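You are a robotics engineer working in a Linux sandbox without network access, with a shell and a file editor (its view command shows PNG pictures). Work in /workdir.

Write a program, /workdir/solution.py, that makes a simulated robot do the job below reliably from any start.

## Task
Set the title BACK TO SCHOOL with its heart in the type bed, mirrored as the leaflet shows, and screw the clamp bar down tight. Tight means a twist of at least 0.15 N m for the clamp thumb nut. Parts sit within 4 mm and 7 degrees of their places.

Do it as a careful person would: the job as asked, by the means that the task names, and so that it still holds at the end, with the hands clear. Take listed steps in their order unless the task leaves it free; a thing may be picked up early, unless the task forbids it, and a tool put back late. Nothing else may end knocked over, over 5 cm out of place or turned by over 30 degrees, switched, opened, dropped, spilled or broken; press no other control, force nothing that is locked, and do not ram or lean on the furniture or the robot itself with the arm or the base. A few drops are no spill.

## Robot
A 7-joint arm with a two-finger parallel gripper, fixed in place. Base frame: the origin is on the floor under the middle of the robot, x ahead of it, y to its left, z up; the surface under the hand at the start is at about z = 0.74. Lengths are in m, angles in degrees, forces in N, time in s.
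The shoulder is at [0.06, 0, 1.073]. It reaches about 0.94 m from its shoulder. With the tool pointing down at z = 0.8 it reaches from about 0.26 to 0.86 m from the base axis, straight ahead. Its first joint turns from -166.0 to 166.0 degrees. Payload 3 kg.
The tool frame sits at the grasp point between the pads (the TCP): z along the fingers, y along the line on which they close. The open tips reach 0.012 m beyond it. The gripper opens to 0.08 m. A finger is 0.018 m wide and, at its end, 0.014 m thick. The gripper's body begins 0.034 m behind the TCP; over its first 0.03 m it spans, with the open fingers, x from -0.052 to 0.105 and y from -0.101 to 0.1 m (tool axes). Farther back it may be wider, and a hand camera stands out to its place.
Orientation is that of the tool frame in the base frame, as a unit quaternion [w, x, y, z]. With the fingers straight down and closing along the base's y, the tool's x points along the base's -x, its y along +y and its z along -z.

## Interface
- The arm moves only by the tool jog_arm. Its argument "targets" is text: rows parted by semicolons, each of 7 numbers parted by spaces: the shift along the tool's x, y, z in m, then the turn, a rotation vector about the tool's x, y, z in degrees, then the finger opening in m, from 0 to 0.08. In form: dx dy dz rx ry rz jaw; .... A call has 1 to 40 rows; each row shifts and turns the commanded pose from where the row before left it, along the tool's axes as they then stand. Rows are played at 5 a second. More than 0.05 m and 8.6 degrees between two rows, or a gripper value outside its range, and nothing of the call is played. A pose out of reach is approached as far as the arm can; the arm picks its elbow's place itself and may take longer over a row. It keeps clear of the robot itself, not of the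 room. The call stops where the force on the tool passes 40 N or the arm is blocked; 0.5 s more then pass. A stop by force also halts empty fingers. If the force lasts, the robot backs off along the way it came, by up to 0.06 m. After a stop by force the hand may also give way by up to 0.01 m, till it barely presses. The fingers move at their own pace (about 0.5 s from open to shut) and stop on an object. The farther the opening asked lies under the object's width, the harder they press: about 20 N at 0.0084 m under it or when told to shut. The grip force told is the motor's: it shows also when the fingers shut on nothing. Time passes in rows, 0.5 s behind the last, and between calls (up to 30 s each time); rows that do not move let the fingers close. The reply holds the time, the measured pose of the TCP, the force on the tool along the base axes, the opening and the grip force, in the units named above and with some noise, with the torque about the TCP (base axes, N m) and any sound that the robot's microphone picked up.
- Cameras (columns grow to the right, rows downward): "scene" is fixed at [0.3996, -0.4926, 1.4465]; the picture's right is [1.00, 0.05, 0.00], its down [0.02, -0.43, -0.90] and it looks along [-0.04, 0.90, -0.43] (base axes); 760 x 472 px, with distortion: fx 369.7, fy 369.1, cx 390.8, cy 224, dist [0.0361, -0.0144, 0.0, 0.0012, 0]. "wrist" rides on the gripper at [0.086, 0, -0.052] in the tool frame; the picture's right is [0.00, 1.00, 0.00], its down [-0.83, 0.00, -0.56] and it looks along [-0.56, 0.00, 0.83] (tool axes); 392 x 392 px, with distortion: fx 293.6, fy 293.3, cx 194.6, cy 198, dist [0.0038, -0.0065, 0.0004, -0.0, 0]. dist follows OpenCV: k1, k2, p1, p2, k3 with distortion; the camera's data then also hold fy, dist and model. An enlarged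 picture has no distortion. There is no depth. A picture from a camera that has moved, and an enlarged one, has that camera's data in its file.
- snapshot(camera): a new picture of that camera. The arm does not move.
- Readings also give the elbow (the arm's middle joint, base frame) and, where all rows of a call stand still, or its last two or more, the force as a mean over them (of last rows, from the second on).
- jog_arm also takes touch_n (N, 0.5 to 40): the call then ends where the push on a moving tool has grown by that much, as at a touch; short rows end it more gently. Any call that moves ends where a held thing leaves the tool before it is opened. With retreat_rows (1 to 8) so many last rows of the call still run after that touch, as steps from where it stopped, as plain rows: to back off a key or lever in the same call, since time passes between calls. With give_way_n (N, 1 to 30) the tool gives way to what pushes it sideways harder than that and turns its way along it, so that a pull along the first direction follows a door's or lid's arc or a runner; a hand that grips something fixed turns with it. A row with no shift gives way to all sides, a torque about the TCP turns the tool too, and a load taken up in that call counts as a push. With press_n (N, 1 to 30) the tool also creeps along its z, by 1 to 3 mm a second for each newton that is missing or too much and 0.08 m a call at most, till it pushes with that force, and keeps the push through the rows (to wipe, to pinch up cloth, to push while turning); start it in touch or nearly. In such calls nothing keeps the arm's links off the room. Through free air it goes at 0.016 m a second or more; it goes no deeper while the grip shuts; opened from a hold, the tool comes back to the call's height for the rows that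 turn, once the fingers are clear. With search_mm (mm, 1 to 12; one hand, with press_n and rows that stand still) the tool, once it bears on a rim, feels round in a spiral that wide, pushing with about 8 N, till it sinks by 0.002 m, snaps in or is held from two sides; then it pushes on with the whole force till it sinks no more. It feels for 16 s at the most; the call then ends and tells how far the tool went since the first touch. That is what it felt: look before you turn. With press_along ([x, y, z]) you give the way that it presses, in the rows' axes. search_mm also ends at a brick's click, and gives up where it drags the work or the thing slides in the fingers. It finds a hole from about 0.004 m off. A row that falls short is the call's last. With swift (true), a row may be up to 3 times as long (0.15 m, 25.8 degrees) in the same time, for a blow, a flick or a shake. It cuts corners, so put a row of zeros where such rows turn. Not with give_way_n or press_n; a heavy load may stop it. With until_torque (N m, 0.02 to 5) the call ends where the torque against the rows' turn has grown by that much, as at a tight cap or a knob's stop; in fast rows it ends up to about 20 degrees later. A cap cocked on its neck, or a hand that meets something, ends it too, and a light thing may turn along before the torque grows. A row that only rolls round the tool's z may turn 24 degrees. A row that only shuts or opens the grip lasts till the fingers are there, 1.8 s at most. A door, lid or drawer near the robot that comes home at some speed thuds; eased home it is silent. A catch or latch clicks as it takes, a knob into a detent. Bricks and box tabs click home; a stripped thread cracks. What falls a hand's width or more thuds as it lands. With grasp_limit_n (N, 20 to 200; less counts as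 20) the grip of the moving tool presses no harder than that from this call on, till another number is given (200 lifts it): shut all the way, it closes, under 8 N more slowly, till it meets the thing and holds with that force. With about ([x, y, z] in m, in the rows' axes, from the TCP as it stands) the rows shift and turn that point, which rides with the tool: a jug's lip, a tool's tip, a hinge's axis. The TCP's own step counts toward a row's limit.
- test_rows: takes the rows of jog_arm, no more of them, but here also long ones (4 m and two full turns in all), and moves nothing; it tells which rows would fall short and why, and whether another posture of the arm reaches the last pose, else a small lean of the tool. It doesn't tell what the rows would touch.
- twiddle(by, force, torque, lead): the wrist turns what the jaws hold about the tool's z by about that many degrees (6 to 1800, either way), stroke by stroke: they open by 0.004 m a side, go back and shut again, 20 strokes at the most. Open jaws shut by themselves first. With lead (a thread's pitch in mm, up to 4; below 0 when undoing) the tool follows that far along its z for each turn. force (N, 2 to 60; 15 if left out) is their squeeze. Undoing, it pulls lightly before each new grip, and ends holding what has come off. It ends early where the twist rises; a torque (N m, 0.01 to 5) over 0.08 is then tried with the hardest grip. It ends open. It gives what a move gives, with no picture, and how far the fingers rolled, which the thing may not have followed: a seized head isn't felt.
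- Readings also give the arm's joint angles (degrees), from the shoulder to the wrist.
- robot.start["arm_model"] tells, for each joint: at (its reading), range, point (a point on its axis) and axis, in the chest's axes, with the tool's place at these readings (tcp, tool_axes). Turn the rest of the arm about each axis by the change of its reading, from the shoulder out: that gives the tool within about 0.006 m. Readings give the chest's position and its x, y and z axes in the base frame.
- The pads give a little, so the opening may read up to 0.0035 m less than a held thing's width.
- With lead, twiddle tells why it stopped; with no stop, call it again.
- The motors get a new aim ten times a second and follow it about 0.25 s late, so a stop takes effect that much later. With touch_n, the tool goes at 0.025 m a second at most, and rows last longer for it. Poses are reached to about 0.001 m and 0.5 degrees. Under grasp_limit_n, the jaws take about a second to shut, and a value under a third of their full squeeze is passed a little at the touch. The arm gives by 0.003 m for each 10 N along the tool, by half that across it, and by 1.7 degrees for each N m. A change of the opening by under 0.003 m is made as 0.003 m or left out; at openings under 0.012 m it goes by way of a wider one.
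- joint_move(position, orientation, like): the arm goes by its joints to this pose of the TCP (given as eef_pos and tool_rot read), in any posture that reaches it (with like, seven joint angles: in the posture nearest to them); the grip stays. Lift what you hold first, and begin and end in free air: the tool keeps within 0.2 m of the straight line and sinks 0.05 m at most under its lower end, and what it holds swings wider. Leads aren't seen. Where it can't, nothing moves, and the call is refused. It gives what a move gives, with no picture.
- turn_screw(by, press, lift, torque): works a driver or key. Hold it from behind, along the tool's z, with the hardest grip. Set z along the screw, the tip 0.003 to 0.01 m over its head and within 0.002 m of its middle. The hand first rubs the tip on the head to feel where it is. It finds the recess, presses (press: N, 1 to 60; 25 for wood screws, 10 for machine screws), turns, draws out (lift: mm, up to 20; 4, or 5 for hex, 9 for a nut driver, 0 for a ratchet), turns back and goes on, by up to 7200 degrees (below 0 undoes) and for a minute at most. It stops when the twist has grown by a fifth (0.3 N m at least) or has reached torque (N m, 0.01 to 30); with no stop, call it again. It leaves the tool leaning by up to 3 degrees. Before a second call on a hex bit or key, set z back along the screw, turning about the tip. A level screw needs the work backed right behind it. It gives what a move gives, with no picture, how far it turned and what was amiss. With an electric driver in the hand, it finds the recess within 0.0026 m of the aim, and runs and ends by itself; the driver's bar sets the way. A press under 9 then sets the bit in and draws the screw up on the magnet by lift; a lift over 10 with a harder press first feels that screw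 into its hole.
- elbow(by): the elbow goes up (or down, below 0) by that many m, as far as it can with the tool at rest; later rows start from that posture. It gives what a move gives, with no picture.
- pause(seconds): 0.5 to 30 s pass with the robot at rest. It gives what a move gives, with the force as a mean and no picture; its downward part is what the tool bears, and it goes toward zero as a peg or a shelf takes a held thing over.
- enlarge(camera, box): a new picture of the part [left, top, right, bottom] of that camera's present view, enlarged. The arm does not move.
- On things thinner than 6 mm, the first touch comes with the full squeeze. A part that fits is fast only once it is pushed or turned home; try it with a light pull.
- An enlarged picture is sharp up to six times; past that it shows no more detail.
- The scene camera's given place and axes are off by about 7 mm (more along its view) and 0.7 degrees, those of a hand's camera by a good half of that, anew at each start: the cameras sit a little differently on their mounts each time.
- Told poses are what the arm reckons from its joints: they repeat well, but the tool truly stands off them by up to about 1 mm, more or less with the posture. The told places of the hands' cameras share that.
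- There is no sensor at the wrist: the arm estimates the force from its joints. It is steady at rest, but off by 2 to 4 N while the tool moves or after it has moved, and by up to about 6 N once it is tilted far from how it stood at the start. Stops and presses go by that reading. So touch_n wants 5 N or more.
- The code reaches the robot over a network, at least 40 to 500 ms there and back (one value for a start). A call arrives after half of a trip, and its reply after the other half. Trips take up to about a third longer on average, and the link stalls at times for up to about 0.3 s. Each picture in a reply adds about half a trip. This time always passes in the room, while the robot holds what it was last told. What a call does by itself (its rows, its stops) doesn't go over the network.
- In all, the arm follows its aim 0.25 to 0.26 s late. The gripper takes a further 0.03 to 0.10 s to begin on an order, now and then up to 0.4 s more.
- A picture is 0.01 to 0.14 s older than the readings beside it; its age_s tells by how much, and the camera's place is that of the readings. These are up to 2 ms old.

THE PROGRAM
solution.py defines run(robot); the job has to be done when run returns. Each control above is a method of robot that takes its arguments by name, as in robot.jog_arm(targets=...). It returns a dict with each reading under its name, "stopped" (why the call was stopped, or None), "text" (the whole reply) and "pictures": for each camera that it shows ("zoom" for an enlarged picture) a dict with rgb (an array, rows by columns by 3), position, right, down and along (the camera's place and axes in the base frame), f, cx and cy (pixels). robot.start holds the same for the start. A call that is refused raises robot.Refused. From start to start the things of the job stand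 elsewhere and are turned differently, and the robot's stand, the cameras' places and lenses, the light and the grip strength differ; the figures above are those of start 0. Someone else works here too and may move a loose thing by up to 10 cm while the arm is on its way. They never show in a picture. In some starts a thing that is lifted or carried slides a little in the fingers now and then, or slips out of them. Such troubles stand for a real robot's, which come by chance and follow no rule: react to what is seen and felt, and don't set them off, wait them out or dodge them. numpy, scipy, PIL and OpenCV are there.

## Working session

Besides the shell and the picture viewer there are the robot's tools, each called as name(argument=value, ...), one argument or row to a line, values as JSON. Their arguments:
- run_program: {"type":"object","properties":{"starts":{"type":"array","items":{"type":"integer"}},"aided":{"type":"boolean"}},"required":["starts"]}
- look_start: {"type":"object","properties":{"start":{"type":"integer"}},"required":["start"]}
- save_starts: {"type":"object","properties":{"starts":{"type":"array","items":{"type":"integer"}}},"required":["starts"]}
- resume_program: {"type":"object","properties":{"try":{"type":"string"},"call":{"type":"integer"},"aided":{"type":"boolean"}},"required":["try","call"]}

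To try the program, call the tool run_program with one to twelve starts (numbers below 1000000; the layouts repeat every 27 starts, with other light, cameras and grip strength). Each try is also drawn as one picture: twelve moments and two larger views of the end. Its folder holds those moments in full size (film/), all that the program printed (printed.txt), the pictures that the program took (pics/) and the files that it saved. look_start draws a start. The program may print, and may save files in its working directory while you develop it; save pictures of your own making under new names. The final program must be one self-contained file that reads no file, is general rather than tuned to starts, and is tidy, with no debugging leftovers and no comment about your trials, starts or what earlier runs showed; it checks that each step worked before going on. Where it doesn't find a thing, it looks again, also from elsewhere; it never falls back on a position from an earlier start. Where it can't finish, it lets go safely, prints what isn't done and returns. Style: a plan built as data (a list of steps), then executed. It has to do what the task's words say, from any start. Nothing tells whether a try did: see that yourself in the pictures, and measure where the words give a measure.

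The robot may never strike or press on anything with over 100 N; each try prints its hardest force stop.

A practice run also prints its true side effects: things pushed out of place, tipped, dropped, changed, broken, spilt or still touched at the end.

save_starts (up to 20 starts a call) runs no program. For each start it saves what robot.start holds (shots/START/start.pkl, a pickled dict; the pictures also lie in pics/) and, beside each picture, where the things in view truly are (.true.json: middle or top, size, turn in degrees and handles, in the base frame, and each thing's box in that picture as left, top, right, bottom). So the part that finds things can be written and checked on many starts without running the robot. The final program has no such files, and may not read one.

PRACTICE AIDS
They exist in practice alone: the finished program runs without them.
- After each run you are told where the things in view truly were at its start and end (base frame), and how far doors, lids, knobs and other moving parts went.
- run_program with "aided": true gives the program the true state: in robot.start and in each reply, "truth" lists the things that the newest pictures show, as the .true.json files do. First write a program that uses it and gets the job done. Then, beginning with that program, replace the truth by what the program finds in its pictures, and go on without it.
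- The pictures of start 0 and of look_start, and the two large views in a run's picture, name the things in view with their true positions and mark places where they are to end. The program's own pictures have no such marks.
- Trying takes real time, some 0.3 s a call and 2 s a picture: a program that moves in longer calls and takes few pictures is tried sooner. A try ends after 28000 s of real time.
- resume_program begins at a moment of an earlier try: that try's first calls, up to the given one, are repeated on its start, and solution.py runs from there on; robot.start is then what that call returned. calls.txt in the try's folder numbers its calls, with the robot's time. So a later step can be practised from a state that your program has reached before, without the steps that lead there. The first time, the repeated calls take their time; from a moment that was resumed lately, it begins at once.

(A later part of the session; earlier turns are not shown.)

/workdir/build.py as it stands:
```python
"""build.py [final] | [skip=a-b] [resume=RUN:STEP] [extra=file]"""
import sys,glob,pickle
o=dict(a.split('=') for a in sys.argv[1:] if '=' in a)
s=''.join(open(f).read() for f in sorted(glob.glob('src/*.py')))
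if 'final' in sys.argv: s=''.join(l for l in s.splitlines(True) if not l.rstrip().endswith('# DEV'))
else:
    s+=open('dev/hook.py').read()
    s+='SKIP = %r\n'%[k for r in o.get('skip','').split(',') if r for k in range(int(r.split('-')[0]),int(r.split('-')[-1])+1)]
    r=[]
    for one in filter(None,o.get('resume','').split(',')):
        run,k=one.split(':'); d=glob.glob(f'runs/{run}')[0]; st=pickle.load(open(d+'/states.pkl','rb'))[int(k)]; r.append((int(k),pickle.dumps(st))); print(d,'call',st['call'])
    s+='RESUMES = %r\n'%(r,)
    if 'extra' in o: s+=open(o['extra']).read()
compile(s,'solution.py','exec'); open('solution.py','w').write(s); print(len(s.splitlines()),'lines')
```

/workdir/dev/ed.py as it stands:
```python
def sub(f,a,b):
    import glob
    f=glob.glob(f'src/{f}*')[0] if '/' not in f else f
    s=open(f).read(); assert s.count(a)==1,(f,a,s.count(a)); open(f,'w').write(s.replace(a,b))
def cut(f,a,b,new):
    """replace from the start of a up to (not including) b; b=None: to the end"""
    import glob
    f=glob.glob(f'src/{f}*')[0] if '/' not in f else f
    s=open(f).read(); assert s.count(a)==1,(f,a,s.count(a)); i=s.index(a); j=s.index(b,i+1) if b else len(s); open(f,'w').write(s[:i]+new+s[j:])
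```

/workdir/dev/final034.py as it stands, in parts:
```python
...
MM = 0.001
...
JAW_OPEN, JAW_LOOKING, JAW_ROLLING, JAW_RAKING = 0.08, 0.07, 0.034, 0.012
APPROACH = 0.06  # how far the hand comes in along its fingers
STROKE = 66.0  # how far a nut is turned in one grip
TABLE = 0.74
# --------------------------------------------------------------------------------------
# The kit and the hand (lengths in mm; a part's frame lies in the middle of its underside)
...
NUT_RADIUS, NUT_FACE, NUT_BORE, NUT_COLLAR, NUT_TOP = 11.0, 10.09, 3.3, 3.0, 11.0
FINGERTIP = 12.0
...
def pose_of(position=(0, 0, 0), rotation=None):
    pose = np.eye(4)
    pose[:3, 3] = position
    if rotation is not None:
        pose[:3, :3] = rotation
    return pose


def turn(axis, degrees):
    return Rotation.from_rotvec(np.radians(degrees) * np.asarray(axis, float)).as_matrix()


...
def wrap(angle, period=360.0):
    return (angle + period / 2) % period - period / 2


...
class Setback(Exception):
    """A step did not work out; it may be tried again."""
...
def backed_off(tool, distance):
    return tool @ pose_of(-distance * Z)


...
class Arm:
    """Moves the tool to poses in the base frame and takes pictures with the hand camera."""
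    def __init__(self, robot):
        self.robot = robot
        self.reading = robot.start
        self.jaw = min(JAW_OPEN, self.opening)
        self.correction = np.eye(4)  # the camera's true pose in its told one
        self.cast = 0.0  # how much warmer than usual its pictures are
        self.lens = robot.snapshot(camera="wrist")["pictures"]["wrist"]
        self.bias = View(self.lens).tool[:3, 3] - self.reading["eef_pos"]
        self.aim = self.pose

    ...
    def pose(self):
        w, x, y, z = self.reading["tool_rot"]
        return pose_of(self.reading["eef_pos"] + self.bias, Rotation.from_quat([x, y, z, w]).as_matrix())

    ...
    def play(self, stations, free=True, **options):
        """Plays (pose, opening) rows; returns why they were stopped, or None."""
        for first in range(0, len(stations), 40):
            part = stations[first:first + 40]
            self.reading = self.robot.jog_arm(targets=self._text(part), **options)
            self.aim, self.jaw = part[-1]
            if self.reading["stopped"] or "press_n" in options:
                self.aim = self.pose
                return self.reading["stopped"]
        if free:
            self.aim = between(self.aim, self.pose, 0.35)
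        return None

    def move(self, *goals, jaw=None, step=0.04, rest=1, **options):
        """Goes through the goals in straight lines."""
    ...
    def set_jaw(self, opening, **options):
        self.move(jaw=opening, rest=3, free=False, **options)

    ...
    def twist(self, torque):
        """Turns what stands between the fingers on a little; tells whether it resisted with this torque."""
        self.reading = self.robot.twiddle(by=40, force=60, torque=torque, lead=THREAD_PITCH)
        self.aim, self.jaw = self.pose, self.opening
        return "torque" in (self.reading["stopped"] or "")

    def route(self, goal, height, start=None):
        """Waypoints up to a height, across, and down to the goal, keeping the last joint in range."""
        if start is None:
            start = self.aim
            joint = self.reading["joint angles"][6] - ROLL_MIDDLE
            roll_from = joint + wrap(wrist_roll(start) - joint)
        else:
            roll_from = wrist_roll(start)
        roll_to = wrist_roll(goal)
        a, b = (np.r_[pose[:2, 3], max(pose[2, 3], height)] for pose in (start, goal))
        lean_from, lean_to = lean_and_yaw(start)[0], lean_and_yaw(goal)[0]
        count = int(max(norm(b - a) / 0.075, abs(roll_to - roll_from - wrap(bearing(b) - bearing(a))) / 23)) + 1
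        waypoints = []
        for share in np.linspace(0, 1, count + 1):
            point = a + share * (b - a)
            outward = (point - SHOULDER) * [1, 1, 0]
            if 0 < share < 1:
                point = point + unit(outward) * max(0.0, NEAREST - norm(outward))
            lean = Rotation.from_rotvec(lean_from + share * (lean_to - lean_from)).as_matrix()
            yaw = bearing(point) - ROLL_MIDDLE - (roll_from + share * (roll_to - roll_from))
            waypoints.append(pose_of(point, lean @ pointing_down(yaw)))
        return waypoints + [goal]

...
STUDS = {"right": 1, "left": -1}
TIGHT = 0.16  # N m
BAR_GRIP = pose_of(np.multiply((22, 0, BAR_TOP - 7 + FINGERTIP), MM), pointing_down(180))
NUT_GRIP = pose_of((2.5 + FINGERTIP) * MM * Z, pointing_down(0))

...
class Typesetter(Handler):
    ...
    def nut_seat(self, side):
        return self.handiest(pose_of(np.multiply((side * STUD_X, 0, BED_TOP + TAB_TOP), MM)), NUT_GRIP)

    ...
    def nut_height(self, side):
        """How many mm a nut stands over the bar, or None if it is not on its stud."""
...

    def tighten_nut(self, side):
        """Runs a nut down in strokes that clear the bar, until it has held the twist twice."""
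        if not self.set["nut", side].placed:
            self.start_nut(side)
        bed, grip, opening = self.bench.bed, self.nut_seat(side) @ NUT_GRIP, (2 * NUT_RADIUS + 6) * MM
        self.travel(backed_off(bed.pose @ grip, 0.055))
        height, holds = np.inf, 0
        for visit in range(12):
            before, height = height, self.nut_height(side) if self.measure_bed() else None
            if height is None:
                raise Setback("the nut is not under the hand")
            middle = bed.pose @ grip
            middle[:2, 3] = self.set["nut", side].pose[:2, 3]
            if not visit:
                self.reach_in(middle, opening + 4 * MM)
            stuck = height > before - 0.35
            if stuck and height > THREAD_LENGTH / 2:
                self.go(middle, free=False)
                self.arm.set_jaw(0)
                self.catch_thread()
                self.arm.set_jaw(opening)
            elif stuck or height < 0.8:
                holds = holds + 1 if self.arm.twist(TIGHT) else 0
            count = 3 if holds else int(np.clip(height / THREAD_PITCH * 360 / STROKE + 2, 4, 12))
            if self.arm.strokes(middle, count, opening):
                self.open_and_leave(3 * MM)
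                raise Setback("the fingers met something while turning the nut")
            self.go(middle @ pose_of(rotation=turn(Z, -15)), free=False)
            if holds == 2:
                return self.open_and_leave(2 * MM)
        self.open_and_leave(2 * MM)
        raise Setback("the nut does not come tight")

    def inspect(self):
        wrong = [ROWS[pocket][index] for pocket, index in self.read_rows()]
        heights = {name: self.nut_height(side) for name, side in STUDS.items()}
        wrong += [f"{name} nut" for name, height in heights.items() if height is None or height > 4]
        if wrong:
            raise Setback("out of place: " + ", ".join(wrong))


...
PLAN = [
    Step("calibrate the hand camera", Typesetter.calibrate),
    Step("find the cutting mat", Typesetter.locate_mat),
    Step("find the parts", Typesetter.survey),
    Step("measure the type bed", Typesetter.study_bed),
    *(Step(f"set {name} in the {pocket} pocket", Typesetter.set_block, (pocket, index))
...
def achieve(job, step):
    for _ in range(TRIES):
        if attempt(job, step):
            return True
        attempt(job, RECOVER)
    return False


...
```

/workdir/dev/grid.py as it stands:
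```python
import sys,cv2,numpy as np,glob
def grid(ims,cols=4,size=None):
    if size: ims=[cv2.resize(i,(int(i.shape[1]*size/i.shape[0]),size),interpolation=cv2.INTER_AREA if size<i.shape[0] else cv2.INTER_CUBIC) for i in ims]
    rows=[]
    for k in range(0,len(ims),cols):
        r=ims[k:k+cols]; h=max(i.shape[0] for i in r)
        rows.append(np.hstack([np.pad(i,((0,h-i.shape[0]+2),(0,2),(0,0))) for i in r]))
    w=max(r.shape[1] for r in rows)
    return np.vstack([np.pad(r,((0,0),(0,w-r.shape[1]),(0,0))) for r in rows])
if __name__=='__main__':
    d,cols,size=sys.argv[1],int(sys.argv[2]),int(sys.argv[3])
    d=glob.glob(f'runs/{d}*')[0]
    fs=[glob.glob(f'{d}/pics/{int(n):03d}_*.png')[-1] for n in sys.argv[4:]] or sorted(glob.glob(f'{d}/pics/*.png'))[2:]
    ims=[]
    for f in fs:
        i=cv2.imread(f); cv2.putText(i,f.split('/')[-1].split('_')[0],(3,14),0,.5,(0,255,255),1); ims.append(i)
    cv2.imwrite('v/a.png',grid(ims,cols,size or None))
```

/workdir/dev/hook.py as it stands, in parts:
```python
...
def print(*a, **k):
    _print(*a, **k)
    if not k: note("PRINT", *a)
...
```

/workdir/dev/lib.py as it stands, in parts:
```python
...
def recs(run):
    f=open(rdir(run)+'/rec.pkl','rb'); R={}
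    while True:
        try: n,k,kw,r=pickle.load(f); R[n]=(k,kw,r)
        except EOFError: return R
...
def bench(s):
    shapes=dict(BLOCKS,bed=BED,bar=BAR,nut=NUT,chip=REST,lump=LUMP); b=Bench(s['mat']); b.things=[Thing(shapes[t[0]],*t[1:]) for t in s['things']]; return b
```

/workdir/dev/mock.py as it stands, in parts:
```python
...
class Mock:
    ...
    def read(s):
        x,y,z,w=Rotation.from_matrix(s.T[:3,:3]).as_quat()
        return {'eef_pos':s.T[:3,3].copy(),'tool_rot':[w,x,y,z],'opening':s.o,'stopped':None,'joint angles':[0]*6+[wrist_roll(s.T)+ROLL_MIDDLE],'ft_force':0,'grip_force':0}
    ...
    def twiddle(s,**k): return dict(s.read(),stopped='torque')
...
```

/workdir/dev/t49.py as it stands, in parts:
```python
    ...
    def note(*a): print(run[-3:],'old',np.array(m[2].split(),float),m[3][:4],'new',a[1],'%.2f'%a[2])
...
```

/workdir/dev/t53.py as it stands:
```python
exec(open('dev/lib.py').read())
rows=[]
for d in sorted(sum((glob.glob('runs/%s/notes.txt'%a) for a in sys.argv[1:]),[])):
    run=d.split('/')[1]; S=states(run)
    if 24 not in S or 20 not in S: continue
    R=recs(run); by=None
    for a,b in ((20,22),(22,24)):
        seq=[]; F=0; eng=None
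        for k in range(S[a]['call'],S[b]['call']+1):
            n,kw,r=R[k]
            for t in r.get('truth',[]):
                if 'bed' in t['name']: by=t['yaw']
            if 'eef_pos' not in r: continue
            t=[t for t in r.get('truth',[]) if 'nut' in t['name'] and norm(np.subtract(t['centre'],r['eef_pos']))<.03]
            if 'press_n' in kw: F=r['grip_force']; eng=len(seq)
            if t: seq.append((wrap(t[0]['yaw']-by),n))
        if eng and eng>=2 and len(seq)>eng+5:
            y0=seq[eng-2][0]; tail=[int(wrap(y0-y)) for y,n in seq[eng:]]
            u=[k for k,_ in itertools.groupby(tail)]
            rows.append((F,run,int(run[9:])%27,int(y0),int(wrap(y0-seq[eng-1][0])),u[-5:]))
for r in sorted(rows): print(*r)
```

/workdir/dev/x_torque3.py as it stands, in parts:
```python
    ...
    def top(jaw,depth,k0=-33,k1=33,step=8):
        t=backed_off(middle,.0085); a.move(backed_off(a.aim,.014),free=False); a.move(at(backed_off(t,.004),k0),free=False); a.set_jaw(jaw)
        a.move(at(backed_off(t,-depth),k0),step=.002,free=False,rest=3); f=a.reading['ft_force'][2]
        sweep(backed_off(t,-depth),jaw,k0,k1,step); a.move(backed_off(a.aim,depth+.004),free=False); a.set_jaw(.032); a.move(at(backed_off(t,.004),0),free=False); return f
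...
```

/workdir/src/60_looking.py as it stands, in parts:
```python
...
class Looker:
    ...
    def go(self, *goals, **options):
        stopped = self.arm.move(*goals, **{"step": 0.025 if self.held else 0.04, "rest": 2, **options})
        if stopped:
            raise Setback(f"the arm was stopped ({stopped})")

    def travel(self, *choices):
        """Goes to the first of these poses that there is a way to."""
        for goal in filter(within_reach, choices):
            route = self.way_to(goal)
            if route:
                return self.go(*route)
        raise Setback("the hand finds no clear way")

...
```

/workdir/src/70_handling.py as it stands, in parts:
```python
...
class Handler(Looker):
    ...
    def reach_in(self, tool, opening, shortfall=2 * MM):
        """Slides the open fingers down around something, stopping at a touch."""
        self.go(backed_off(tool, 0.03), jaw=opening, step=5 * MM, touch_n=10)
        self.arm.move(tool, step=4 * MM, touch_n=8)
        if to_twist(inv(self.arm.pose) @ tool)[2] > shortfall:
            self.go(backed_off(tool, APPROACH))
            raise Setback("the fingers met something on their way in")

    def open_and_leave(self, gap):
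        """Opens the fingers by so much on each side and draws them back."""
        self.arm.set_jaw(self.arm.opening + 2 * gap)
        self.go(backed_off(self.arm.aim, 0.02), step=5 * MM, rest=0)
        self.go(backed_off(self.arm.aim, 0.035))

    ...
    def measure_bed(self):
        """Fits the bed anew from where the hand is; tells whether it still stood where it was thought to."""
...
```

```bash
cd /workdir && cat > dev/t60.py <<'E'
exec(open('dev/lib.py').read())
for run in sys.argv[1:]:
    R=recs(run)
    for k in sorted(R):
        n,kw,r=R[k]
        if n!='jog_arm': continue
        rows=np.array([[float(v) for v in x.split()] for x in kw['targets'].split(';')])
        if rows[-1,6]<.02 and rows[-1,6]>.005 and (abs(rows[:,5].sum())>15):
            print(k,'roll',round(rows[:,5].sum()),'jaw',rows[-1,6],kw.get('press_n'),'f before',R[k-1][2].get('ft_force'),'after',r['ft_force'],'tz',r['ft_torque'][2],'op',r['opening'],(r['stopped'] or '')[:90])
E
python3 dev/t60.py 040_start258 | cut -c1-240; echo; python3 dev/t60.py 039_start258 | cut -c1-200 | head -50; python3 dev/t53.py '02[4-7]*' | cut -d' ' -f1 | tr '\n' ' '
```

```text
671 roll -24 jaw 0.014 None f before [-6.4, -6.8, 27.3] after [-5.8, -6.6, 27.6] tz -0.05 op 0.014 
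704 roll -24 jaw 0.014 None f before [-6.6, -7.0, 25.5] after [-4.3, -4.9, 25.4] tz 0.04 op 0.014 
712 roll 40 jaw 0.014 28 f before [-5.0, -6.5, 24.2] after [0.7, -4.1, 26.3] tz -0.11 op 0.014 
720 roll 40 jaw 0.014 28 f before [-3.2, -8.1, 23.1] after [0.8, -1.7, 2.0] tz 0.07 op 0.0211 stopped in row 4: the force on the tool passed its limit at 54 N (the readings are from af
728 roll 40 jaw 0.014 28 f before [-5.9, -6.9, 25.1] after [0.8, -2.5, 27.7] tz 0.13 op 0.0137 
736 roll 40 jaw 0.014 28 f before [-6.1, -3.9, 23.4] after [-1.7, 0.4, 1.0] tz 0.05 op 0.0211 stopped in row 5: the force on the tool passed its limit at 40 N (the readings are from af
744 roll 40 jaw 0.014 28 f before [-5.3, -7.5, 24.1] after [-0.6, -3.2, 27.0] tz 0.08 op 0.0144 
752 roll 40 jaw 0.014 28 f before [-5.4, -4.6, 25.9] after [0.9, -1.7, 1.6] tz 0.2 op 0.0211 stopped in row 5: the force on the tool passed its limit at 49 N (the readings are from af
773 roll -24 jaw 0.014 None f before [-5.9, -7.1, 27.5] after [-3.3, -2.5, 24.3] tz -0.19 op 0.0137 
781 roll -24 jaw 0.014 None f before [-5.9, -7.1, 28.3] after [-3.4, -2.2, 24.5] tz -0.07 op 0.0137 
789 roll -24 jaw 0.014 None f before [-6.6, -7.1, 24.2] after [-2.7, -4.1, 25.1] tz -0.05 op 0.014 
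797 roll -24 jaw 0.014 None f before [-6.9, -6.8, 24.0] after [-3.4, -1.4, 23.3] tz 0.02 op 0.0137 
805 roll -24 jaw 0.014 None f before [-8.1, -6.0, 24.5] after [-1.7, -0.2, 22.3] tz 0.0 op 0.014 
813 roll -24 jaw 0.014 None f before [-5.1, -6.5, 23.9] after [-4.2, -1.1, 22.8] tz -0.07 op 0.014 
821 roll 40 jaw 0.014 20 f before [-2.5, -4.4, 13.5] after [1.5, -2.1, 18.8] tz 0.02 op 0.0133 
829 roll 40 jaw 0.014 20 f before [-5.7, -5.0, 22.8] after [-0.2, -0.4, 20.1] tz 0.08 op 0.0207 
837 roll 40 jaw 0.014 20 f before [-6.7, -4.4, 25.4] after [-2.9, 0.9, 21.7] tz 0.0 op 0.0207 
845 roll 40 jaw 0.014 20 f before [-5.3, -6.8, 24.6] after [-3.6, 0.3, 21.4] tz 0.1 op 0.0207 
853 roll 40 jaw 0.014 20 f before [-6.2, -6.6, 24.2] after [-2.5, 0.7, 20.7] tz 0.15 op 0.0207 
861 roll 40 jaw 0.014 20 f before [-5.7, -5.8, 23.7] after [-0.9, -1.4, 19.4] tz 0.12 op 0.0207 
882 roll -24 jaw 0.014 None f before [-7.6, -8.4, 29.9] after [-4.4, -5.7, 27.7] tz -0.03 op 0.0137 
890 roll -24 jaw 0.014 None f before [-7.9, -9.7, 30.6] after [-6.6, -7.9, 30.2] tz 0.0 op 0.0137 
935 roll -24 jaw 0.014 None f before [-7.1, -7.0, 25.9] after [-2.1, -1.6, 24.5] tz -0.06 op 0.0144 
943 roll -24 jaw 0.014 None f before [-5.3, -6.6, 27.6] after [-1.3, -1.0, 23.8] tz 0.01 op 0.014 
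951 roll -24 jaw 0.014 None f before [-9.7, -7.1, 28.3] after [-3.3, -4.2, 26.2] tz 0.08 op 0.0137 
984 roll 40 jaw 0.014 28 f before [-4.5, -5.7, 23.6] after [-1.2, -4.2, 24.0] tz -0.16 op 0.014 
992 roll 40 jaw 0.014 28 f before [-7.6, -7.8, 31.9] after [-1.6, -2.1, 15.6] tz 0.52 op 0.0222 
1000 roll 40 jaw 0.014 28 f before [-5.7, -3.3, 23.2] after [1.7, -0.1, 24.2] tz 0.24 op 0.0211 
1008 roll 40 jaw 0.014 28 f before [-6.2, -6.4, 24.2] after [0.6, -0.6, 2.2] tz 0.01 op 0.0215 stopped in row 3: the force on the tool passed its limit at 57 N (the readings are from af
1016 roll 40 jaw 0.014 28 f before [-4.8, -6.0, 22.9] after [4.1, -4.0, 23.4] tz -0.04 op 0.0144 
1024 roll 40 jaw 0.014 28 f before [-3.2, -3.8, 20.5] after [0.7, 0.1, 2.5] tz 0.07 op 0.0215 stopped in row 3: the force on the tool passed its limit at 76 N (the readings are from af
1045 roll -24 jaw 0.014 None f before [-6.2, -7.3, 26.8] after [-4.8, -4.7, 23.9] tz -0.11 op 0.014 
1053 roll -24 jaw 0.014 None f before [-7.6, -6.5, 27.2] after [-7.0, -4.0, 25.5] tz 0.08 op 0.0133 
1122 roll -24 jaw 0.014 None f before [-8.5, -10.7, 31.7] after [-6.4, -3.6, 28.1] tz 0.09 op 0.014 
1130 roll -24 jaw 0.014 None f before [-7.7, -8.2, 30.7] after [-4.9, -5.5, 30.8] tz 0.02 op 0.0144 
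1138 roll -24 jaw 0.014 None f before [-7.4, -8.1, 28.2] after [-5.3, -4.3, 28.6] tz 0.06 op 0.014 
1146 roll -24 jaw 0.014 None f before [-7.5, -8.0, 29.8] after [-4.8, -3.3, 27.5] tz -0.03 op 0.014 
1154 roll -24 jaw 0.014 None f before [-10.0, -8.0, 29.7] after [-4.8, -1.3, 25.9] tz -0.03 op 0.0144 
1162 roll -24 jaw 0.014 None f before [-8.1, -8.3, 29.7] after [-7.3, -6.2, 27.8] tz -0.01 op 0.014 
1170 roll 40 jaw 0.016 28 f before [-6.8, -6.8, 25.9] after [2.1, -5.4, 27.0] tz 0.07 op 0.0164 
1178 roll 40 jaw 0.016 28 f before [-3.5, -7.5, 23.5] after [-4.5, -6.5, 13.7] tz 0.12 op 0.0215 stopped in row 4: the force on the tool passed its limit at 55 N (the readings are from af
1186 roll 40 jaw 0.016 28 f before [-5.6, -5.7, 25.8] after [-5.8, -5.3, 26.6] tz -0.02 op 0.0164 
1194 roll 40 jaw 0.016 28 f before [-6.6, -3.1, 21.1] after [-2.4, -2.7, 10.8] tz -0.05 op 0.0215 stopped in row 5: the force on the tool passed its limit at 64 N (the readings are from af
1202 roll 40 jaw 0.016 28 f before [-5.8, -7.0, 24.5] after [1.5, -4.5, 27.2] tz 0.16 op 0.016 
1210 roll 40 jaw 0.016 28 f before [-4.5, -7.6, 25.7] after [-0.5, -2.0, 3.0] tz 0.2 op 0.0211 stopped in row 5: the force on the tool passed its limit at 74 N (the readings are from af
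1231 roll -24 jaw 0.014 None f before [-6.3, -6.3, 26.2] after [-3.8, -2.4, 23.5] tz -0.03 op 0.014 
1239 roll -24 jaw 0.014 None f before [-7.1, -7.6, 27.3] after [-8.3, -3.0, 25.9] tz -0.15 op 0.0129 
1247 roll 40 jaw 0.012 28 f before [-6.8, -9.1, 23.4] after [-2.0, -4.8, 26.2] tz -0.03 op 0.0125 
1255 roll 40 jaw 0.012 28 f before [-1.6, -4.8, 20.4] after [-0.3, -2.1, 26.5] tz 0.66 op 0.0218 
1263 roll 40 jaw 0.012 28 f before [-8.4, -2.4, 23.8] after [-0.9, -1.1, 3.0] tz 0.04 op 0.0211 stopped in row 4: the force on the tool passed its limit at 72 N (the readings are from af
1271 roll 40 jaw 0.012 28 f before [-6.8, -6.1, 25.8] after [0.2, -3.4, 26.4] tz 0.07 op 0.0121 
1279 roll 40 jaw 0.012 28 f before [-5.5, -7.4, 24.9] after [1.9, -3.1, 28.8] tz 0.61 op 0.0215 
1287 roll 40 jaw 0.012 28 f before [-8.3, -4.0, 23.6] after [-2.2, 0.9, 25.9] tz 0.63 op 0.0218 

675 roll -35 jaw 0.014 None f before [-7.7, -7.5, 30.6] after [-6.0, -4.4, 30.5] tz 0.02 op 0.0137 
683 roll -35 jaw 0.014 None f before [-7.7, -8.6, 34.7] after [-7.3, -8.4, 35.2] tz 0.06 op 0.0137 
777 roll -35 jaw 0.014 None f before [-7.9, -8.6, 30.6] after [-3.2, -6.1, 29.0] tz -0.03 op 0.0137 
785 roll -35 jaw 0.014 None f before [-7.7, -7.3, 31.3] after [-6.8, -8.0, 31.0] tz -0.07 op 0.0137 
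793 roll -35 jaw 0.014 None f before [-8.1, -7.9, 31.2] after [-4.4, -4.5, 30.4] tz -0.05 op 0.0133 
801 roll -35 jaw 0.014 None f before [-8.2, -8.5, 32.2] after [-3.6, -6.4, 32.2] tz -0.08 op 0.0144 
854 roll -35 jaw 0.014 None f before [-8.7, -8.4, 30.6] after [-3.2, -3.6, 27.9] tz -0.12 op 0.0133 
862 roll -35 jaw 0.014 None f before [-6.8, -8.3, 31.3] after [-3.7, -5.0, 31.3] tz -0.1 op 0.014 
870 roll -35 jaw 0.014 None f before [-8.4, -8.7, 34.8] after [-1.1, -3.3, 30.9] tz -0.02 op 0.0137 
878 roll -35 jaw 0.014 None f before [-7.9, -7.4, 32.8] after [-3.4, -3.1, 31.5] tz -0.02 op 0.014 
886 roll 66 jaw 0.014 None f before [-6.0, -8.6, 27.9] after [-1.1, -3.3, 22.5] tz 0.04 op 0.0137 
894 roll 66 jaw 0.014 None f before [-6.1, -7.2, 27.8] after [2.5, -3.4, 23.8] tz -0.02 op 0.0137 
902 roll 66 jaw 0.014 None f before [-5.3, -6.7, 26.6] after [1.3, -1.8, 22.1] tz 0.06 op 0.0137 
910 roll 66 jaw 0.014 None f before [-6.8, -6.9, 26.9] after [0.0, -2.3, 22.6] tz 0.07 op 0.014 
918 roll 66 jaw 0.014 None f before [-6.7, -9.8, 27.5] after [-0.5, -2.1, 22.0] tz 0.03 op 0.014 
926 roll 66 jaw 0.014 None f before [-6.7, -6.9, 26.9] after [0.4, -1.6, 22.4] tz 0.07 op 0.014 
934 roll 66 jaw 0.014 None f before [-6.8, -6.0, 26.3] after [1.7, -2.4, 21.4] tz -0.02 op 0.014 
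959 roll -35 jaw 0.014 None f before [-8.1, -7.6, 31.0] after [-1.2, 0.2, 26.1] tz -0.11 op 0.0129 
967 roll -35 jaw 0.014 None f before [-6.9, -8.7, 32.1] after [-2.5, 1.1, 29.0] tz -0.12 op 0.014 
975 roll -35 jaw 0.014 None f before [-7.9, -8.1, 32.3] after [-3.1, 0.3, 31.5] tz -0.02 op 0.0144 
983 roll -35 jaw 0.014 None f before [-8.3, -8.7, 33.9] after [-3.7, -2.1, 29.7] tz -0.01 op 0.0137 
991 roll 66 jaw 0.014 None f before [-9.9, -8.4, 33.9] after [-0.1, -3.9, 29.8] tz 0.07 op 0.0144 
999 roll 66 jaw 0.014 None f before [-7.4, -8.5, 34.5] after [3.3, -3.7, 29.0] tz 0.11 op 0.0148 
1007 roll 66 jaw 0.014 None f before [-7.5, -8.0, 34.8] after [3.0, -4.4, 33.4] tz 0.22 op 0.0148 
1015 roll 66 jaw 0.014 None f before [-7.9, -10.7, 34.3] after [1.4, -4.6, 30.6] tz 0.07 op 0.0144 
1023 roll 66 jaw 0.014 None f before [-9.3, -8.9, 36.3] after [1.2, -2.8, 30.8] tz 0.08 op 0.0144 
1031 roll 66 jaw 0.014 None f before [-8.1, -9.3, 37.7] after [1.3, -4.1, 31.7] tz 0.05 op 0.0144 
1039 roll 66 jaw 0.014 None f before [-9.7, -9.6, 36.5] after [3.0, -5.3, 30.0] tz 0.16 op 0.0144 
1064 roll -35 jaw 0.014 None f before [-8.6, -8.8, 30.8] after [-3.4, -2.2, 30.9] tz 0.06 op 0.014 
1072 roll -35 jaw 0.014 None f before [-8.5, -9.0, 33.1] after [-3.5, -1.2, 29.3] tz -0.08 op 0.014 
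1080 roll -35 jaw 0.014 None f before [-8.2, -7.9, 33.5] after [-5.1, -3.7, 30.6] tz -0.17 op 0.014 
1088 roll -35 jaw 0.014 None f before [-8.5, -8.0, 34.4] after [-4.9, -1.8, 32.1] tz -0.08 op 0.014 
1096 roll 66 jaw 0.01 None f before [-8.0, -9.6, 37.5] after [-1.4, -2.2, 31.9] tz 0.02 op 0.0101 
1104 roll 66 jaw 0.01 None f before [-0.7, -0.6, 5.4] after [-5.0, -5.7, 31.7] tz 0.31 op 0.0101 
1112 roll 66 jaw 0.01 None f before [-7.0, -10.1, 32.8] after [0.4, -1.1, 1.7] tz -0.01 op 0.0094 stopped in row 5: the force on the tool passed its limit at 42 N (the readings are from af
1120 roll 66 jaw 0.01 None f before [-9.8, -12.1, 35.0] after [0.3, -1.5, 1.2] tz 0.17 op 0.0101 stopped in row 3: the force on the tool passed its limit at 40 N (the readings are from af
1128 roll 66 jaw 0.01 None f before [-8.5, -8.2, 31.8] after [1.9, -4.5, 28.6] tz 0.22 op 0.0109 
1136 roll 66 jaw 0.01 None f before [-9.2, -9.0, 34.5] after [6.0, -2.0, 23.5] tz 0.01 op 0.0101 
1144 roll 66 jaw 0.01 None f before [-10.2, -8.4, 35.4] after [-0.3, -5.1, 30.2] tz 0.05 op 0.0097 
1169 roll -35 jaw 0.014 None f before [-6.9, -6.4, 28.1] after [-4.1, -0.5, 27.6] tz -0.11 op 0.014 
1177 roll -35 jaw 0.014 None f before [-8.2, -7.8, 31.3] after [-3.3, 1.8, 26.8] tz 0.04 op 0.0144 
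1185 roll -35 jaw 0.014 None f before [-7.4, -7.4, 31.3] after [-1.3, -1.9, 28.2] tz -0.02 op 0.014 
1193 roll -35 jaw 0.014 None f before [-11.4, -7.6, 31.3] after [-4.1, 0.9, 29.2] tz -0.13 op 0.014 
1201 roll 66 jaw 0.016 None f before [-9.4, -10.4, 32.6] after [1.8, -4.6, 29.3] tz 0.02 op 0.016 
1209 roll 66 jaw 0.016 None f before [-8.2, -7.9, 33.7] after [1.3, -2.6, 28.3] tz 0.24 op 0.0168 
1217 roll 66 jaw 0.016 None f before [-8.7, -11.2, 34.5] after [2.7, -4.0, 29.3] tz -0.04 op 0.0164 
1225 roll 66 jaw 0.016 None f before [-9.3, -8.6, 35.0] after [1.9, -4.2, 29.3] tz 0.14 op 0.016 
1233 roll 66 jaw 0.016 None f before [-11.4, -10.4, 35.1] after [0.5, -5.0, 31.8] tz 0.08 op 0.0164 
1241 roll 66 jaw 0.016 None f before [-8.7, -8.2, 34.8] after [-0.2, -0.7, 0.7] tz 0.01 op 0.016 stopped in row 4: the force on the tool passed its limit at 40 N (the readings are from af
1249 roll 66 jaw 0.016 None f before [-9.8, -10.5, 33.9] after [4.7, -2.9, 28.5] tz 0.11 op 0.0164 
20.5 23.1 23.2 23.6 23.8 26.1 28.8 29.5 29.8 29.9 30.3 32.5 32.6 33.5 35.5 35.8 35.8 36.1 37.4 39.1 39.8 39.9 40.4 42.2 43.4 43.7 
```

```bash
cd /workdir && sed -i 's/rows\[-1,6\]<.02 and rows\[-1,6\]>.005/rows[-1,6]<.005 and "press_n" in kw/' dev/t60.py && python3 dev/t60.py 040_start258 | cut -c1-240; cat dev/x_recheck.py; cat dev/x_forgetbar.py; cat dev/ed.py; cat dev/mock.py | head -60
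```

```text
1061 roll 40 jaw 0.0 28 f before [-6.2, -6.8, 23.8] after [-4.5, -6.4, 28.3] tz -0.04 op 0.0 
1069 roll 40 jaw 0.0 28 f before [-2.9, -6.1, 21.5] after [0.0, -1.0, 2.5] tz 0.13 op 0.0211 stopped in row 5: the force on the tool passed its limit at 66 N (the readings are from af
1077 roll 40 jaw 0.0 28 f before [-4.8, -6.1, 23.7] after [-4.7, -3.2, 25.3] tz 0.1 op 0.0 
1085 roll 40 jaw 0.0 28 f before [-5.1, -6.2, 21.7] after [1.4, -6.1, 27.0] tz 0.55 op 0.0218 
1093 roll 40 jaw 0.0 28 f before [-5.9, -6.2, 23.0] after [-0.8, 0.3, 2.4] tz 0.13 op 0.0211 stopped in row 5: the force on the tool passed its limit at 59 N (the readings are from af
1101 roll 40 jaw 0.0 28 f before [-6.9, -8.8, 25.7] after [-2.5, -7.3, 28.9] tz 0.11 op 0.0 
_step=dev_step
def dev_step(job,number,step):
    r=_step(job,number,step)
    if step is None and ('nut',-1) in job.set:
        a=job.arm
        def yaws(): return [(t['centre'],t['yaw']) for t in a.reading.get('truth',[]) if 'nut' in t['name'] and norm(np.array(t['centre'])-a.pose[:3,3])<.08]
        for side in (1,-1):
            bed,grip=job.bench.bed,job.nut_seat(side)@NUT_GRIP
            job.travel(backed_off(bed.pose@grip,.055)); job.measure_bed(); h=job.nut_height(side); job.robot.snapshot(camera='wrist')
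            middle=bed.pose@grip; middle[:2,3]=job.set['nut',side].pose[:2,3]
            job.reach_in(middle,.032); out=[side,round(h,2),yaws()]
            for tq in (.15,.2,.25):
                job.go(middle@pose_of(rotation=turn(Z,-15)),free=False)
                ok=a.twist(tq); out+=[(tq,ok,a.reading['fingers rolled'],[y for _,y in yaws()])]
            a.set_jaw(0); out+=[a.reading['grip_force']]; job.open_and_leave(4*MM); print('recheck',*out)
    return r
_u=_unpack
def _unpack(job,s):
    _u(job,s); a=job.arm; a.aim=a.pose; b=job.bench
    b.forget(*b.loose(BAR))
    a.move(shifted(a.aim,.04*Z),jaw=.034)
def sub(f,a,b):
    import glob
    f=glob.glob(f'src/{f}*')[0] if '/' not in f else f
    s=open(f).read(); assert s.count(a)==1,(f,a,s.count(a)); open(f,'w').write(s.replace(a,b))
def cut(f,a,b,new):
    """replace from the start of a up to (not including) b; b=None: to the end"""
    import glob
    f=glob.glob(f'src/{f}*')[0] if '/' not in f else f
    s=open(f).read(); assert s.count(a)==1,(f,a,s.count(a)); i=s.index(a); j=s.index(b,i+1) if b else len(s); open(f,'w').write(s[:i]+new+s[j:])
from lib import *
import lib, traceback
class Mock:
    Refused=KeyError
    def __init__(s,T): s.T=T; s.o=.05; s.job=None; s.n=0; s.start=s.read()
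    def read(s):
        x,y,z,w=Rotation.from_matrix(s.T[:3,:3]).as_quat()
        return {'eef_pos':s.T[:3,3].copy(),'tool_rot':[w,x,y,z],'opening':s.o,'stopped':None,'joint angles':[0]*6+[wrist_roll(s.T)+ROLL_MIDDLE],'ft_force':0,'grip_force':0}
    def jog_arm(s,targets,**k):
        s.n+=1
        for r in targets.split(';'):
            v=np.array(r.split(),float); assert norm(v[:3])<=.05 and (norm(v[3:6])<=8.6 or (abs(v[5])<=24 and not v[:5].any())) and 0<=v[6]<=.08,v
            s.T=s.T@from_twist(np.r_[v[:3],np.radians(v[3:6])]); s.o=max(v[6],s.job.w)
        return s.read()
    def test_rows(s,targets): assert len(targets.split(';'))<=40; return {}
    def twiddle(s,**k): return dict(s.read(),stopped='torque')
class J(Typesetter):
    w=0
    def __init__(s,st):
        s.robot=r=Mock(st['aim']); r.job=s; a=s.arm=Arm.__new__(Arm); a.robot,a.reading,a.jaw,a.bias,a.aim=r,r.start,.05,np.zeros(3),st['aim']
        s.bench=bench(st); s.held=s.grip=None; s.set={}; s.surveys=1; s.log=[]
    def pick(s,t,g): s.w=g.pinch.width-.0006; s.log.append(t.shape.name); super().pick(t,g)
    def rake(s,t): s.log.append('RAKE'); super().rake(t)
    def release(s,g): t=super().release(g); s.w=0; t.legible=True; return t
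    def glance(s): pass
    def look(s,*a): return s
    def behind(s,b): return s
    def examine(s,*a): return True
    def measure_bed(s): return True
    def measure_grip(s): pass
    def study_bed(s): s.side_view(s.bench.bed,.38); s.side_view(s.bench.bed,.24)
    def block_in_place(s,p,i,v): t=s.set[p,i]; t.pose=s.bench.bed.pose@slot(p,i); t.placed=True; return True
    def high_bar_ends(s):
        s.k=getattr(s,'k',0)+1; s.set['bar'].placed=s.k>1; return [1]*(s.k==1)
    def nut_height(s,side):
        t=s.set['nut',side]; t.placed=True; t.h=max(0,getattr(t,'h',8)-2); t.pose=s.bench.bed.pose@s.nut_seat(side); return t.h
    def find_bar(s,v): pass
    def find_bed(s,v): pass
    def survey(s): pass
    def sight_stud(s,*a): pass
    def fit_seated(s,p,i,v): return s.bench.bed.pose@slot(p,i),1
lib.fit_edges=lambda v,sh,p,*a:(p,1)
runs={}
for d in sorted(glob.glob('runs/*/states.pkl')):
    S=pickle.load(open(d,'rb'))
    if 4 in S and 'aim' in S[4]: runs[int(d.split('start')[1].split('/')[0])%27]=S[4]
for L in [int(a) for a in sys.argv[1:]] or sorted(runs):
    if L not in runs: continue
    j=J(runs[L]); t0=time.time(); bad=[]
    for st in PLAN[4:]+[STAND_CLEAR]:
        try: st.action(j,*st.arguments)
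        except Setback as e:
            bad.append(str(e)); attempt(j,RECOVER)
            if st.action is Typesetter.set_block:
                j.set[st.arguments]=Thing(BLOCKS[ROWS[st.arguments[0]][st.arguments[1]]],j.bench.bed.pose@slot(*st.arguments))
            else: break
    print(L,j.robot.n,'%ds'%(time.time()-t0),' '.join(j.log),bad,flush=True)
```

```bash
cd /workdir
cat > dev/e60.py <<'E'
exec(open('dev/ed.py').read())
sub('00','''STROKE = 66.0  # how far a nut is turned in one grip
''','''STROKE = 66.0  # how far a nut is turned in one grip
GIVE = 0.0003  # how far the arm yields along the tool to each newton
''')
sub('50','''        self.jaw = min(JAW_OPEN, self.opening)
''','''        self.jaw = min(JAW_OPEN, self.opening)
        self.strength = 0.0  # the hardest grip so far, in N
''')
sub('50','''            self.aim, self.jaw = part[-1]
''','''            self.aim, self.jaw = part[-1]
            self.strength = max(self.strength, self.reading["grip_force"])
''')
sub('50','''    def route(self, goal''','''    def rub_round(self, gap, force, torque):
        """Bears on what lies a gap ahead of the fingertips and turns it; tells whether it resisted with this torque."""
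        half_stroke, depth = pose_of(rotation=turn(Z, STROKE / 2)), gap + force * GIVE
        stopped = self.move(backed_off(self.aim, -depth), step=2 * MM, rest=3, free=False)
        if not stopped:
            stopped = self.move(self.aim @ half_stroke, free=False, until_torque=torque)
            self.move(self.aim @ half_stroke, free=False)
        self.move(backed_off(self.aim, depth + 2 * MM), rest=3, free=False)
        self.aim = self.pose
        return "torque" in (stopped or "")

    def route(self, goal''')
sub('80','''TIGHT = 0.16  # N m
''','''TIGHT = 0.16  # N m
FIRM_GRIP, FINGERTIP_PUSH = 28.0, 28.0  # N
''')
sub('80','''    def tighten_nut(self, side):
        """Runs a nut down in strokes that clear the bar, until it has held the twist twice."""
''','''    def holds_twist(self, middle, opening):
        """Twists the nut between the fingers. A weak pinch would slip too soon, so then they bear on its top."""
        if self.arm.strength >= FIRM_GRIP:
            return self.arm.twist(TIGHT)
        over = backed_off(middle, (NUT_TOP + 4 + FINGERTIP) * MM - NUT_GRIP[2, 3])
        self.go(backed_off(self.arm.aim, 0.014), over @ pose_of(rotation=turn(Z, -STROKE / 2)), free=False)
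        self.arm.set_jaw(0)
        held = self.arm.rub_round(4 * MM, FINGERTIP_PUSH, TIGHT)
        self.arm.set_jaw(opening)
        self.reach_in(middle, opening + 4 * MM)
        return held

    def tighten_nut(self, side):
        """Runs a nut down in strokes that clear the bar, until it sinks no more and has held the twist twice."""
''')
sub('80','''if self.arm.twist(TIGHT) else 0''','''if self.holds_twist(middle, opening) else 0''')
sub('80','''            if holds == 2:
''','''            if holds >= 2 and stuck:
''')
E
python3 dev/e60.py
cat > dev/x_rub.py <<'E'
_u=_unpack
def _unpack(job,s):
    _u(job,s); a=job.arm; last={}
    def ang():
        for t in a.reading.get('truth',[]):
            if 'bed' in t['name']: last['bed']=t['yaw']; last['at']=t['centre']
            if 'nut' in t['name'] and norm(np.array(t['centre'])-a.pose[:3,3])<.08: last['nut']=t['yaw']
        return int(wrap(-(last['nut']-last['bed']))) if 'nut' in last else None
    bed=job.bench.bed
    at=lambda m,k: m@pose_of(rotation=turn(Z,k))
    for side in (-1,1):
        grip=job.nut_seat(side)@NUT_GRIP; last.pop('nut',None)
        job.travel(backed_off(bed.pose@grip,.055)); job.measure_bed(); h=job.nut_height(side); job.robot.snapshot(camera='wrist')
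        m=bed.pose@grip; m[:2,3]=job.set['nut',side].pose[:2,3]; job.reach_in(m,.032)
        def test(n):
            out=[ang()]
            for _ in range(n):
                a.strength=0; out.append((job.holds_twist(m,.028),ang()))
            return out
        print(side,'tight',test(3),last.get('at'))
        for rep in range(2):
            t=backed_off(m,.0085); a.move(backed_off(a.aim,.014),free=False); a.set_jaw(0)
            for _ in range(3):
                a.move(at(backed_off(t,.004),30),free=False); a.move(at(backed_off(t,-.0095),30),step=.002,free=False,rest=3)
                a.play([(at(backed_off(t,-.0095),k),0) for k in np.linspace(30,-30,11)],free=False); a.move(backed_off(a.aim,.014),free=False,rest=3); a.aim=a.pose
            a.set_jaw(.032); job.reach_in(m,.032)
            print(side,'loose',test(6),last.get('at'))
        job.open_and_leave(0)
E
python3 build.py resume=035_start258:24,035_start223:24 skip=24 extra=dev/x_rub.py
```

```text
runs/035_start258 call 652
runs/035_start223 call 650
2220 lines
```

resume_program(
  try="035_start258",
  call=652,
  aided=true,
)

```text
start 258: the program ran to its end; ended at 2259 s after 361 calls; force stops 0; side effects: none; picture: runs/041_start258/film.png
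truly, at the start (base frame, m): steel type bed middle [0.499, 0.414, 0.759], turned 46.0 degrees; letter b type block middle [0.61, 0.646, 0.758], turned 106.0 degrees; letter a type block middle [0.714, 0.284, 0.758], turned -173.0 degrees; letter c type block middle [0.507, 0.596, 0.758], turned 15.0 degrees; letter k type block middle [0.431, 0.601, 0.758], turned -117.0 degrees; heart type block middle [0.591, 0.254, 0.752], turned 93.0 degrees; letter t type block middle [0.534, 0.278, 0.752], turned -35.0 degrees; letter o type block middle [0.4, 0.568, 0.758], turned 114.0 degrees; letter s type block middle [0.736, 0.479, 0.758], turned 121.0 degrees; letter c type block middle [0.371, 0.497, 0.752], turned 170.0 degrees; letter h type block middle [0.75, 0.412, 0.758], turned -80.0 degrees; letter o type block middle [0.436, 0.525, 0.758], turned -87.0 degrees; letter o type block middle [0.882, 0.263, 0.752], turned 15.0 degrees; letter l type block middle [0.402, 0.71, 0.758], turned -51.0 degrees; black clamp bar middle [0.58, 0.58, 0.759], turned -45.0 degrees; clamp thumb nut middle [0.429, 0.668, 0.751], turned 29.0 degrees
truly, at the end (base frame, m): steel type bed middle [0.504, 0.417, 0.759], turned 44.0 degrees; letter b type block middle [0.531, 0.473, 0.769], turned 44.0 degrees; letter a type block middle [0.518, 0.461, 0.768], turned 44.0 degrees; letter c type block middle [0.54, 0.423, 0.768], turned 44.0 degrees; letter k type block middle [0.491, 0.435, 0.767], turned 44.0 degrees; heart type block middle [0.476, 0.42, 0.766], turned 44.0 degrees; letter t type block middle [0.462, 0.406, 0.765], turned 44.0 degrees; letter o type block middle [0.512, 0.397, 0.766], turned 44.0 degrees; letter s type block middle [0.552, 0.435, 0.768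], turned 44.0 degrees; letter c type block middle [0.504, 0.447, 0.767], turned 44.0 degrees; letter h type block middle [0.526, 0.41, 0.767], turned 44.0 degrees; letter o type block middle [0.448, 0.392, 0.765], turned -136.0 degrees; letter o type block middle [0.498, 0.383, 0.766], turned 44.0 degrees; letter l type block middle [0.485, 0.37, 0.765], turned 45.0 degrees; black clamp bar middle [0.503, 0.417, 0.767], turned 44.0 degrees; clamp thumb nut middle [0.427, 0.344, 0.767], turned -18.0 degrees
-1 tight [59, (True, 61), (True, 61), (False, 62)] [0.5, 0.413, 0.759]
-1 loose [-83, (False, -17), (True, 8), (False, 59), (True, 59), (True, 59), (True, 61)] [0.501, 0.414, 0.759]
-1 loose [-78, (False, -11), (False, 53), (False, 58), (True, 58), (True, 59), (False, 62)] [0.502, 0.414, 0.759]
1 tight [52, (False, 56), (True, 56), (False, 56)] [0.502, 0.415, 0.759]
1 loose [-115, (False, -50), (True, -19), (False, 46), (True, 51), (True, 52), (False, 56)] [0.503, 0.416, 0.759]
1 loose [-91, (False, -28), (True, 11), (False, 50), (False, 57), (False, 60), (True, 60)] [0.504, 0.417, 0.759]
The title is set and clamped.
```

```bash
cd /workdir
cat > dev/e61.py <<'E'
exec(open('dev/ed.py').read())
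cut('50','    def rub_round(','    def route(','''    def rub_round(self, gap, force):
        """Bears on what lies a gap ahead of the fingertips and turns it; tells whether the stroke ran through."""
        depth = gap + force * GIVE
        stopped = (self.move(backed_off(self.aim, -depth), step=2 * MM, rest=3, free=False)
                   or self.move(self.aim @ pose_of(rotation=turn(Z, STROKE)), press_n=force))
        self.move(backed_off(self.aim, depth + 0.01), step=4 * MM, rest=3, free=False)
        self.aim = self.pose
        return not stopped

''')
sub('80','''FIRM_GRIP, FINGERTIP_PUSH = 28.0, 28.0  # N
''','''PINCH_TWIST = 0.0057  # N m that a pinch on the knurl safely passes on, for each newton of grip
FINGERTIP_PUSH = 26.0  # N
''')
cut('80','    def holds_twist(','    def tighten_nut(','')
sub('80','''                holds = holds + 1 if self.holds_twist(middle, opening) else 0
''','''                holds = holds + 1 if self.arm.twist(min(TIGHT, pinch_twist)) else 0
''')
sub('80','''        height, holds = np.inf, 0
''','''        height, holds, pinch_twist = np.inf, 0, PINCH_TWIST * self.arm.strength
''')
sub('80','''            if holds >= 2 and stuck:
                return self.open_and_leave(2 * MM)
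''','''            if holds >= 2 and stuck:
                if pinch_twist < TIGHT:
                    self.bear_down(middle)
                return self.open_and_leave(2 * MM)
''')
sub('80','''    def inspect(self):
''','''    def bear_down(self, middle):
        """Turns a seated nut on with the shut fingers pressed on its top, which twists harder than a weak pinch."""
        gap, strokes = 4 * MM, 0
        over = backed_off(middle, (NUT_TOP + FINGERTIP) * MM + gap - NUT_GRIP[2, 3])
        self.go(backed_off(self.arm.aim, 0.014), free=False)
        for _ in range(5):
            self.go(over @ pose_of(rotation=turn(Z, -STROKE / 2)), free=False)
            self.arm.set_jaw(0)
            strokes += self.arm.rub_round(gap, FINGERTIP_PUSH)
            if strokes == 3:
                return self.arm.set_jaw(JAW_ROLLING)
        raise Setback("the fingertips get no hold on the nut")

    def inspect(self):
''')
E
python3 dev/e61.py
cat > dev/x_rub2.py <<'E'
_u=_unpack
def _unpack(job,s):
    _u(job,s); a=job.arm; last={}; a.strength=20
    def ang():
        for t in a.reading.get('truth',[]):
            if 'bed' in t['name']: last['bed']=t['yaw']; last['at']=t['centre']
            if 'nut' in t['name'] and norm(np.array(t['centre'])-a.pose[:3,3])<.11: last['nut']=t['yaw']
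        return int(wrap(-(last['nut']-last['bed']))) if 'nut' in last else None
    bed=job.bench.bed
    at=lambda m,k: m@pose_of(rotation=turn(Z,k))
    for side in (-1,1,-1,1):
        grip=job.nut_seat(side)@NUT_GRIP; last.pop('nut',None)
        job.travel(backed_off(bed.pose@grip,.055)); job.measure_bed(); h=job.nut_height(side); job.robot.snapshot(camera='wrist')
        m=bed.pose@grip; m[:2,3]=job.set['nut',side].pose[:2,3]; job.reach_in(m,.032); out=[side,ang()]
        t=backed_off(m,.0085); a.move(backed_off(a.aim,.014),free=False); a.set_jaw(0)
        for _ in range(2):
            a.move(at(backed_off(t,.004),30),free=False); a.move(at(backed_off(t,-.0095),30),step=.002,free=False,rest=3)
            a.play([(at(backed_off(t,-.0095),k),0) for k in np.linspace(30,-30,11)],free=False); a.move(backed_off(a.aim,.014),free=False,rest=3); a.aim=a.pose
        a.set_jaw(.032); job.reach_in(m,.032); out.append(ang())
        for _ in range(9):
            a.move(at(m,33),jaw=.028,free=False); a.set_jaw(0); a.move(at(m,-33),free=False,rest=2); a.set_jaw(.028)
        job.open_and_leave(.002); out.append(ang()); note('=== tighten')
        out.append(achieve(job,PLAN[21 if side>0 else 23])); job.robot.snapshot(camera='wrist'); a.set_jaw(.034)
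        print(*out,ang(),last['at'])
E
python3 build.py resume=035_start258:24 skip=24 extra=dev/x_rub2.py
```

```text
runs/035_start258 call 652
2218 lines
```

resume_program(
  try="035_start258",
  call=652,
  aided=true,
)

```text
start 258: the program ran to its end; ended at 2506 s after 405 calls; force stops 4, the hardest at 46 N; side effects: none; picture: runs/042_start258/film.png
truly, at the start (base frame, m): steel type bed middle [0.499, 0.414, 0.759], turned 46.0 degrees; letter b type block middle [0.61, 0.646, 0.758], turned 106.0 degrees; letter a type block middle [0.714, 0.284, 0.758], turned -173.0 degrees; letter c type block middle [0.507, 0.596, 0.758], turned 15.0 degrees; letter k type block middle [0.431, 0.601, 0.758], turned -117.0 degrees; heart type block middle [0.591, 0.254, 0.752], turned 93.0 degrees; letter t type block middle [0.534, 0.278, 0.752], turned -35.0 degrees; letter o type block middle [0.4, 0.568, 0.758], turned 114.0 degrees; letter s type block middle [0.736, 0.479, 0.758], turned 121.0 degrees; letter c type block middle [0.371, 0.497, 0.752], turned 170.0 degrees; letter h type block middle [0.75, 0.412, 0.758], turned -80.0 degrees; letter o type block middle [0.436, 0.525, 0.758], turned -87.0 degrees; letter o type block middle [0.882, 0.263, 0.752], turned 15.0 degrees; letter l type block middle [0.402, 0.71, 0.758], turned -51.0 degrees; black clamp bar middle [0.58, 0.58, 0.759], turned -45.0 degrees; clamp thumb nut middle [0.429, 0.668, 0.751], turned 29.0 degrees
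truly, at the end (base frame, m): steel type bed middle [0.501, 0.416, 0.759], turned 44.0 degrees; letter b type block middle [0.528, 0.471, 0.768], turned 44.0 degrees; letter a type block middle [0.515, 0.458, 0.768], turned 44.0 degrees; letter c type block middle [0.537, 0.421, 0.767], turned 44.0 degrees; letter k type block middle [0.488, 0.432, 0.767], turned 44.0 degrees; heart type block middle [0.473, 0.418, 0.766], turned 44.0 degrees; letter t type block middle [0.459, 0.404, 0.765], turned 44.0 degrees; letter o type block middle [0.509, 0.395, 0.766], turned 44.0 degrees; letter s type block middle [0.549, 0.432, 0.768], turned 44.0 degrees; letter c type block middle [0.501, 0.445, 0.767], turned 44.0 degrees; letter h type block middle [0.523, 0.408, 0.767], turned 44.0 degrees; letter o type block middle [0.445, 0.39, 0.765], turned -136.0 degrees; letter o type block middle [0.495, 0.382, 0.766], turned 44.0 degrees; letter l type block middle [0.482, 0.369, 0.765], turned 45.0 degrees; black clamp bar middle [0.501, 0.415, 0.767], turned 44.0 degrees; clamp thumb nut middle [0.424, 0.342, 0.767], turned -24.0 degrees
-1 59 -45 88 True 66 [0.5, 0.413, 0.759]
1 51 -56 70 True 64 [0.5, 0.415, 0.759]
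-1 66 62 60 True 68 [0.501, 0.415, 0.759]
1 63 63 55 True 64 [0.501, 0.416, 0.759]
The title is set and clamped.
```

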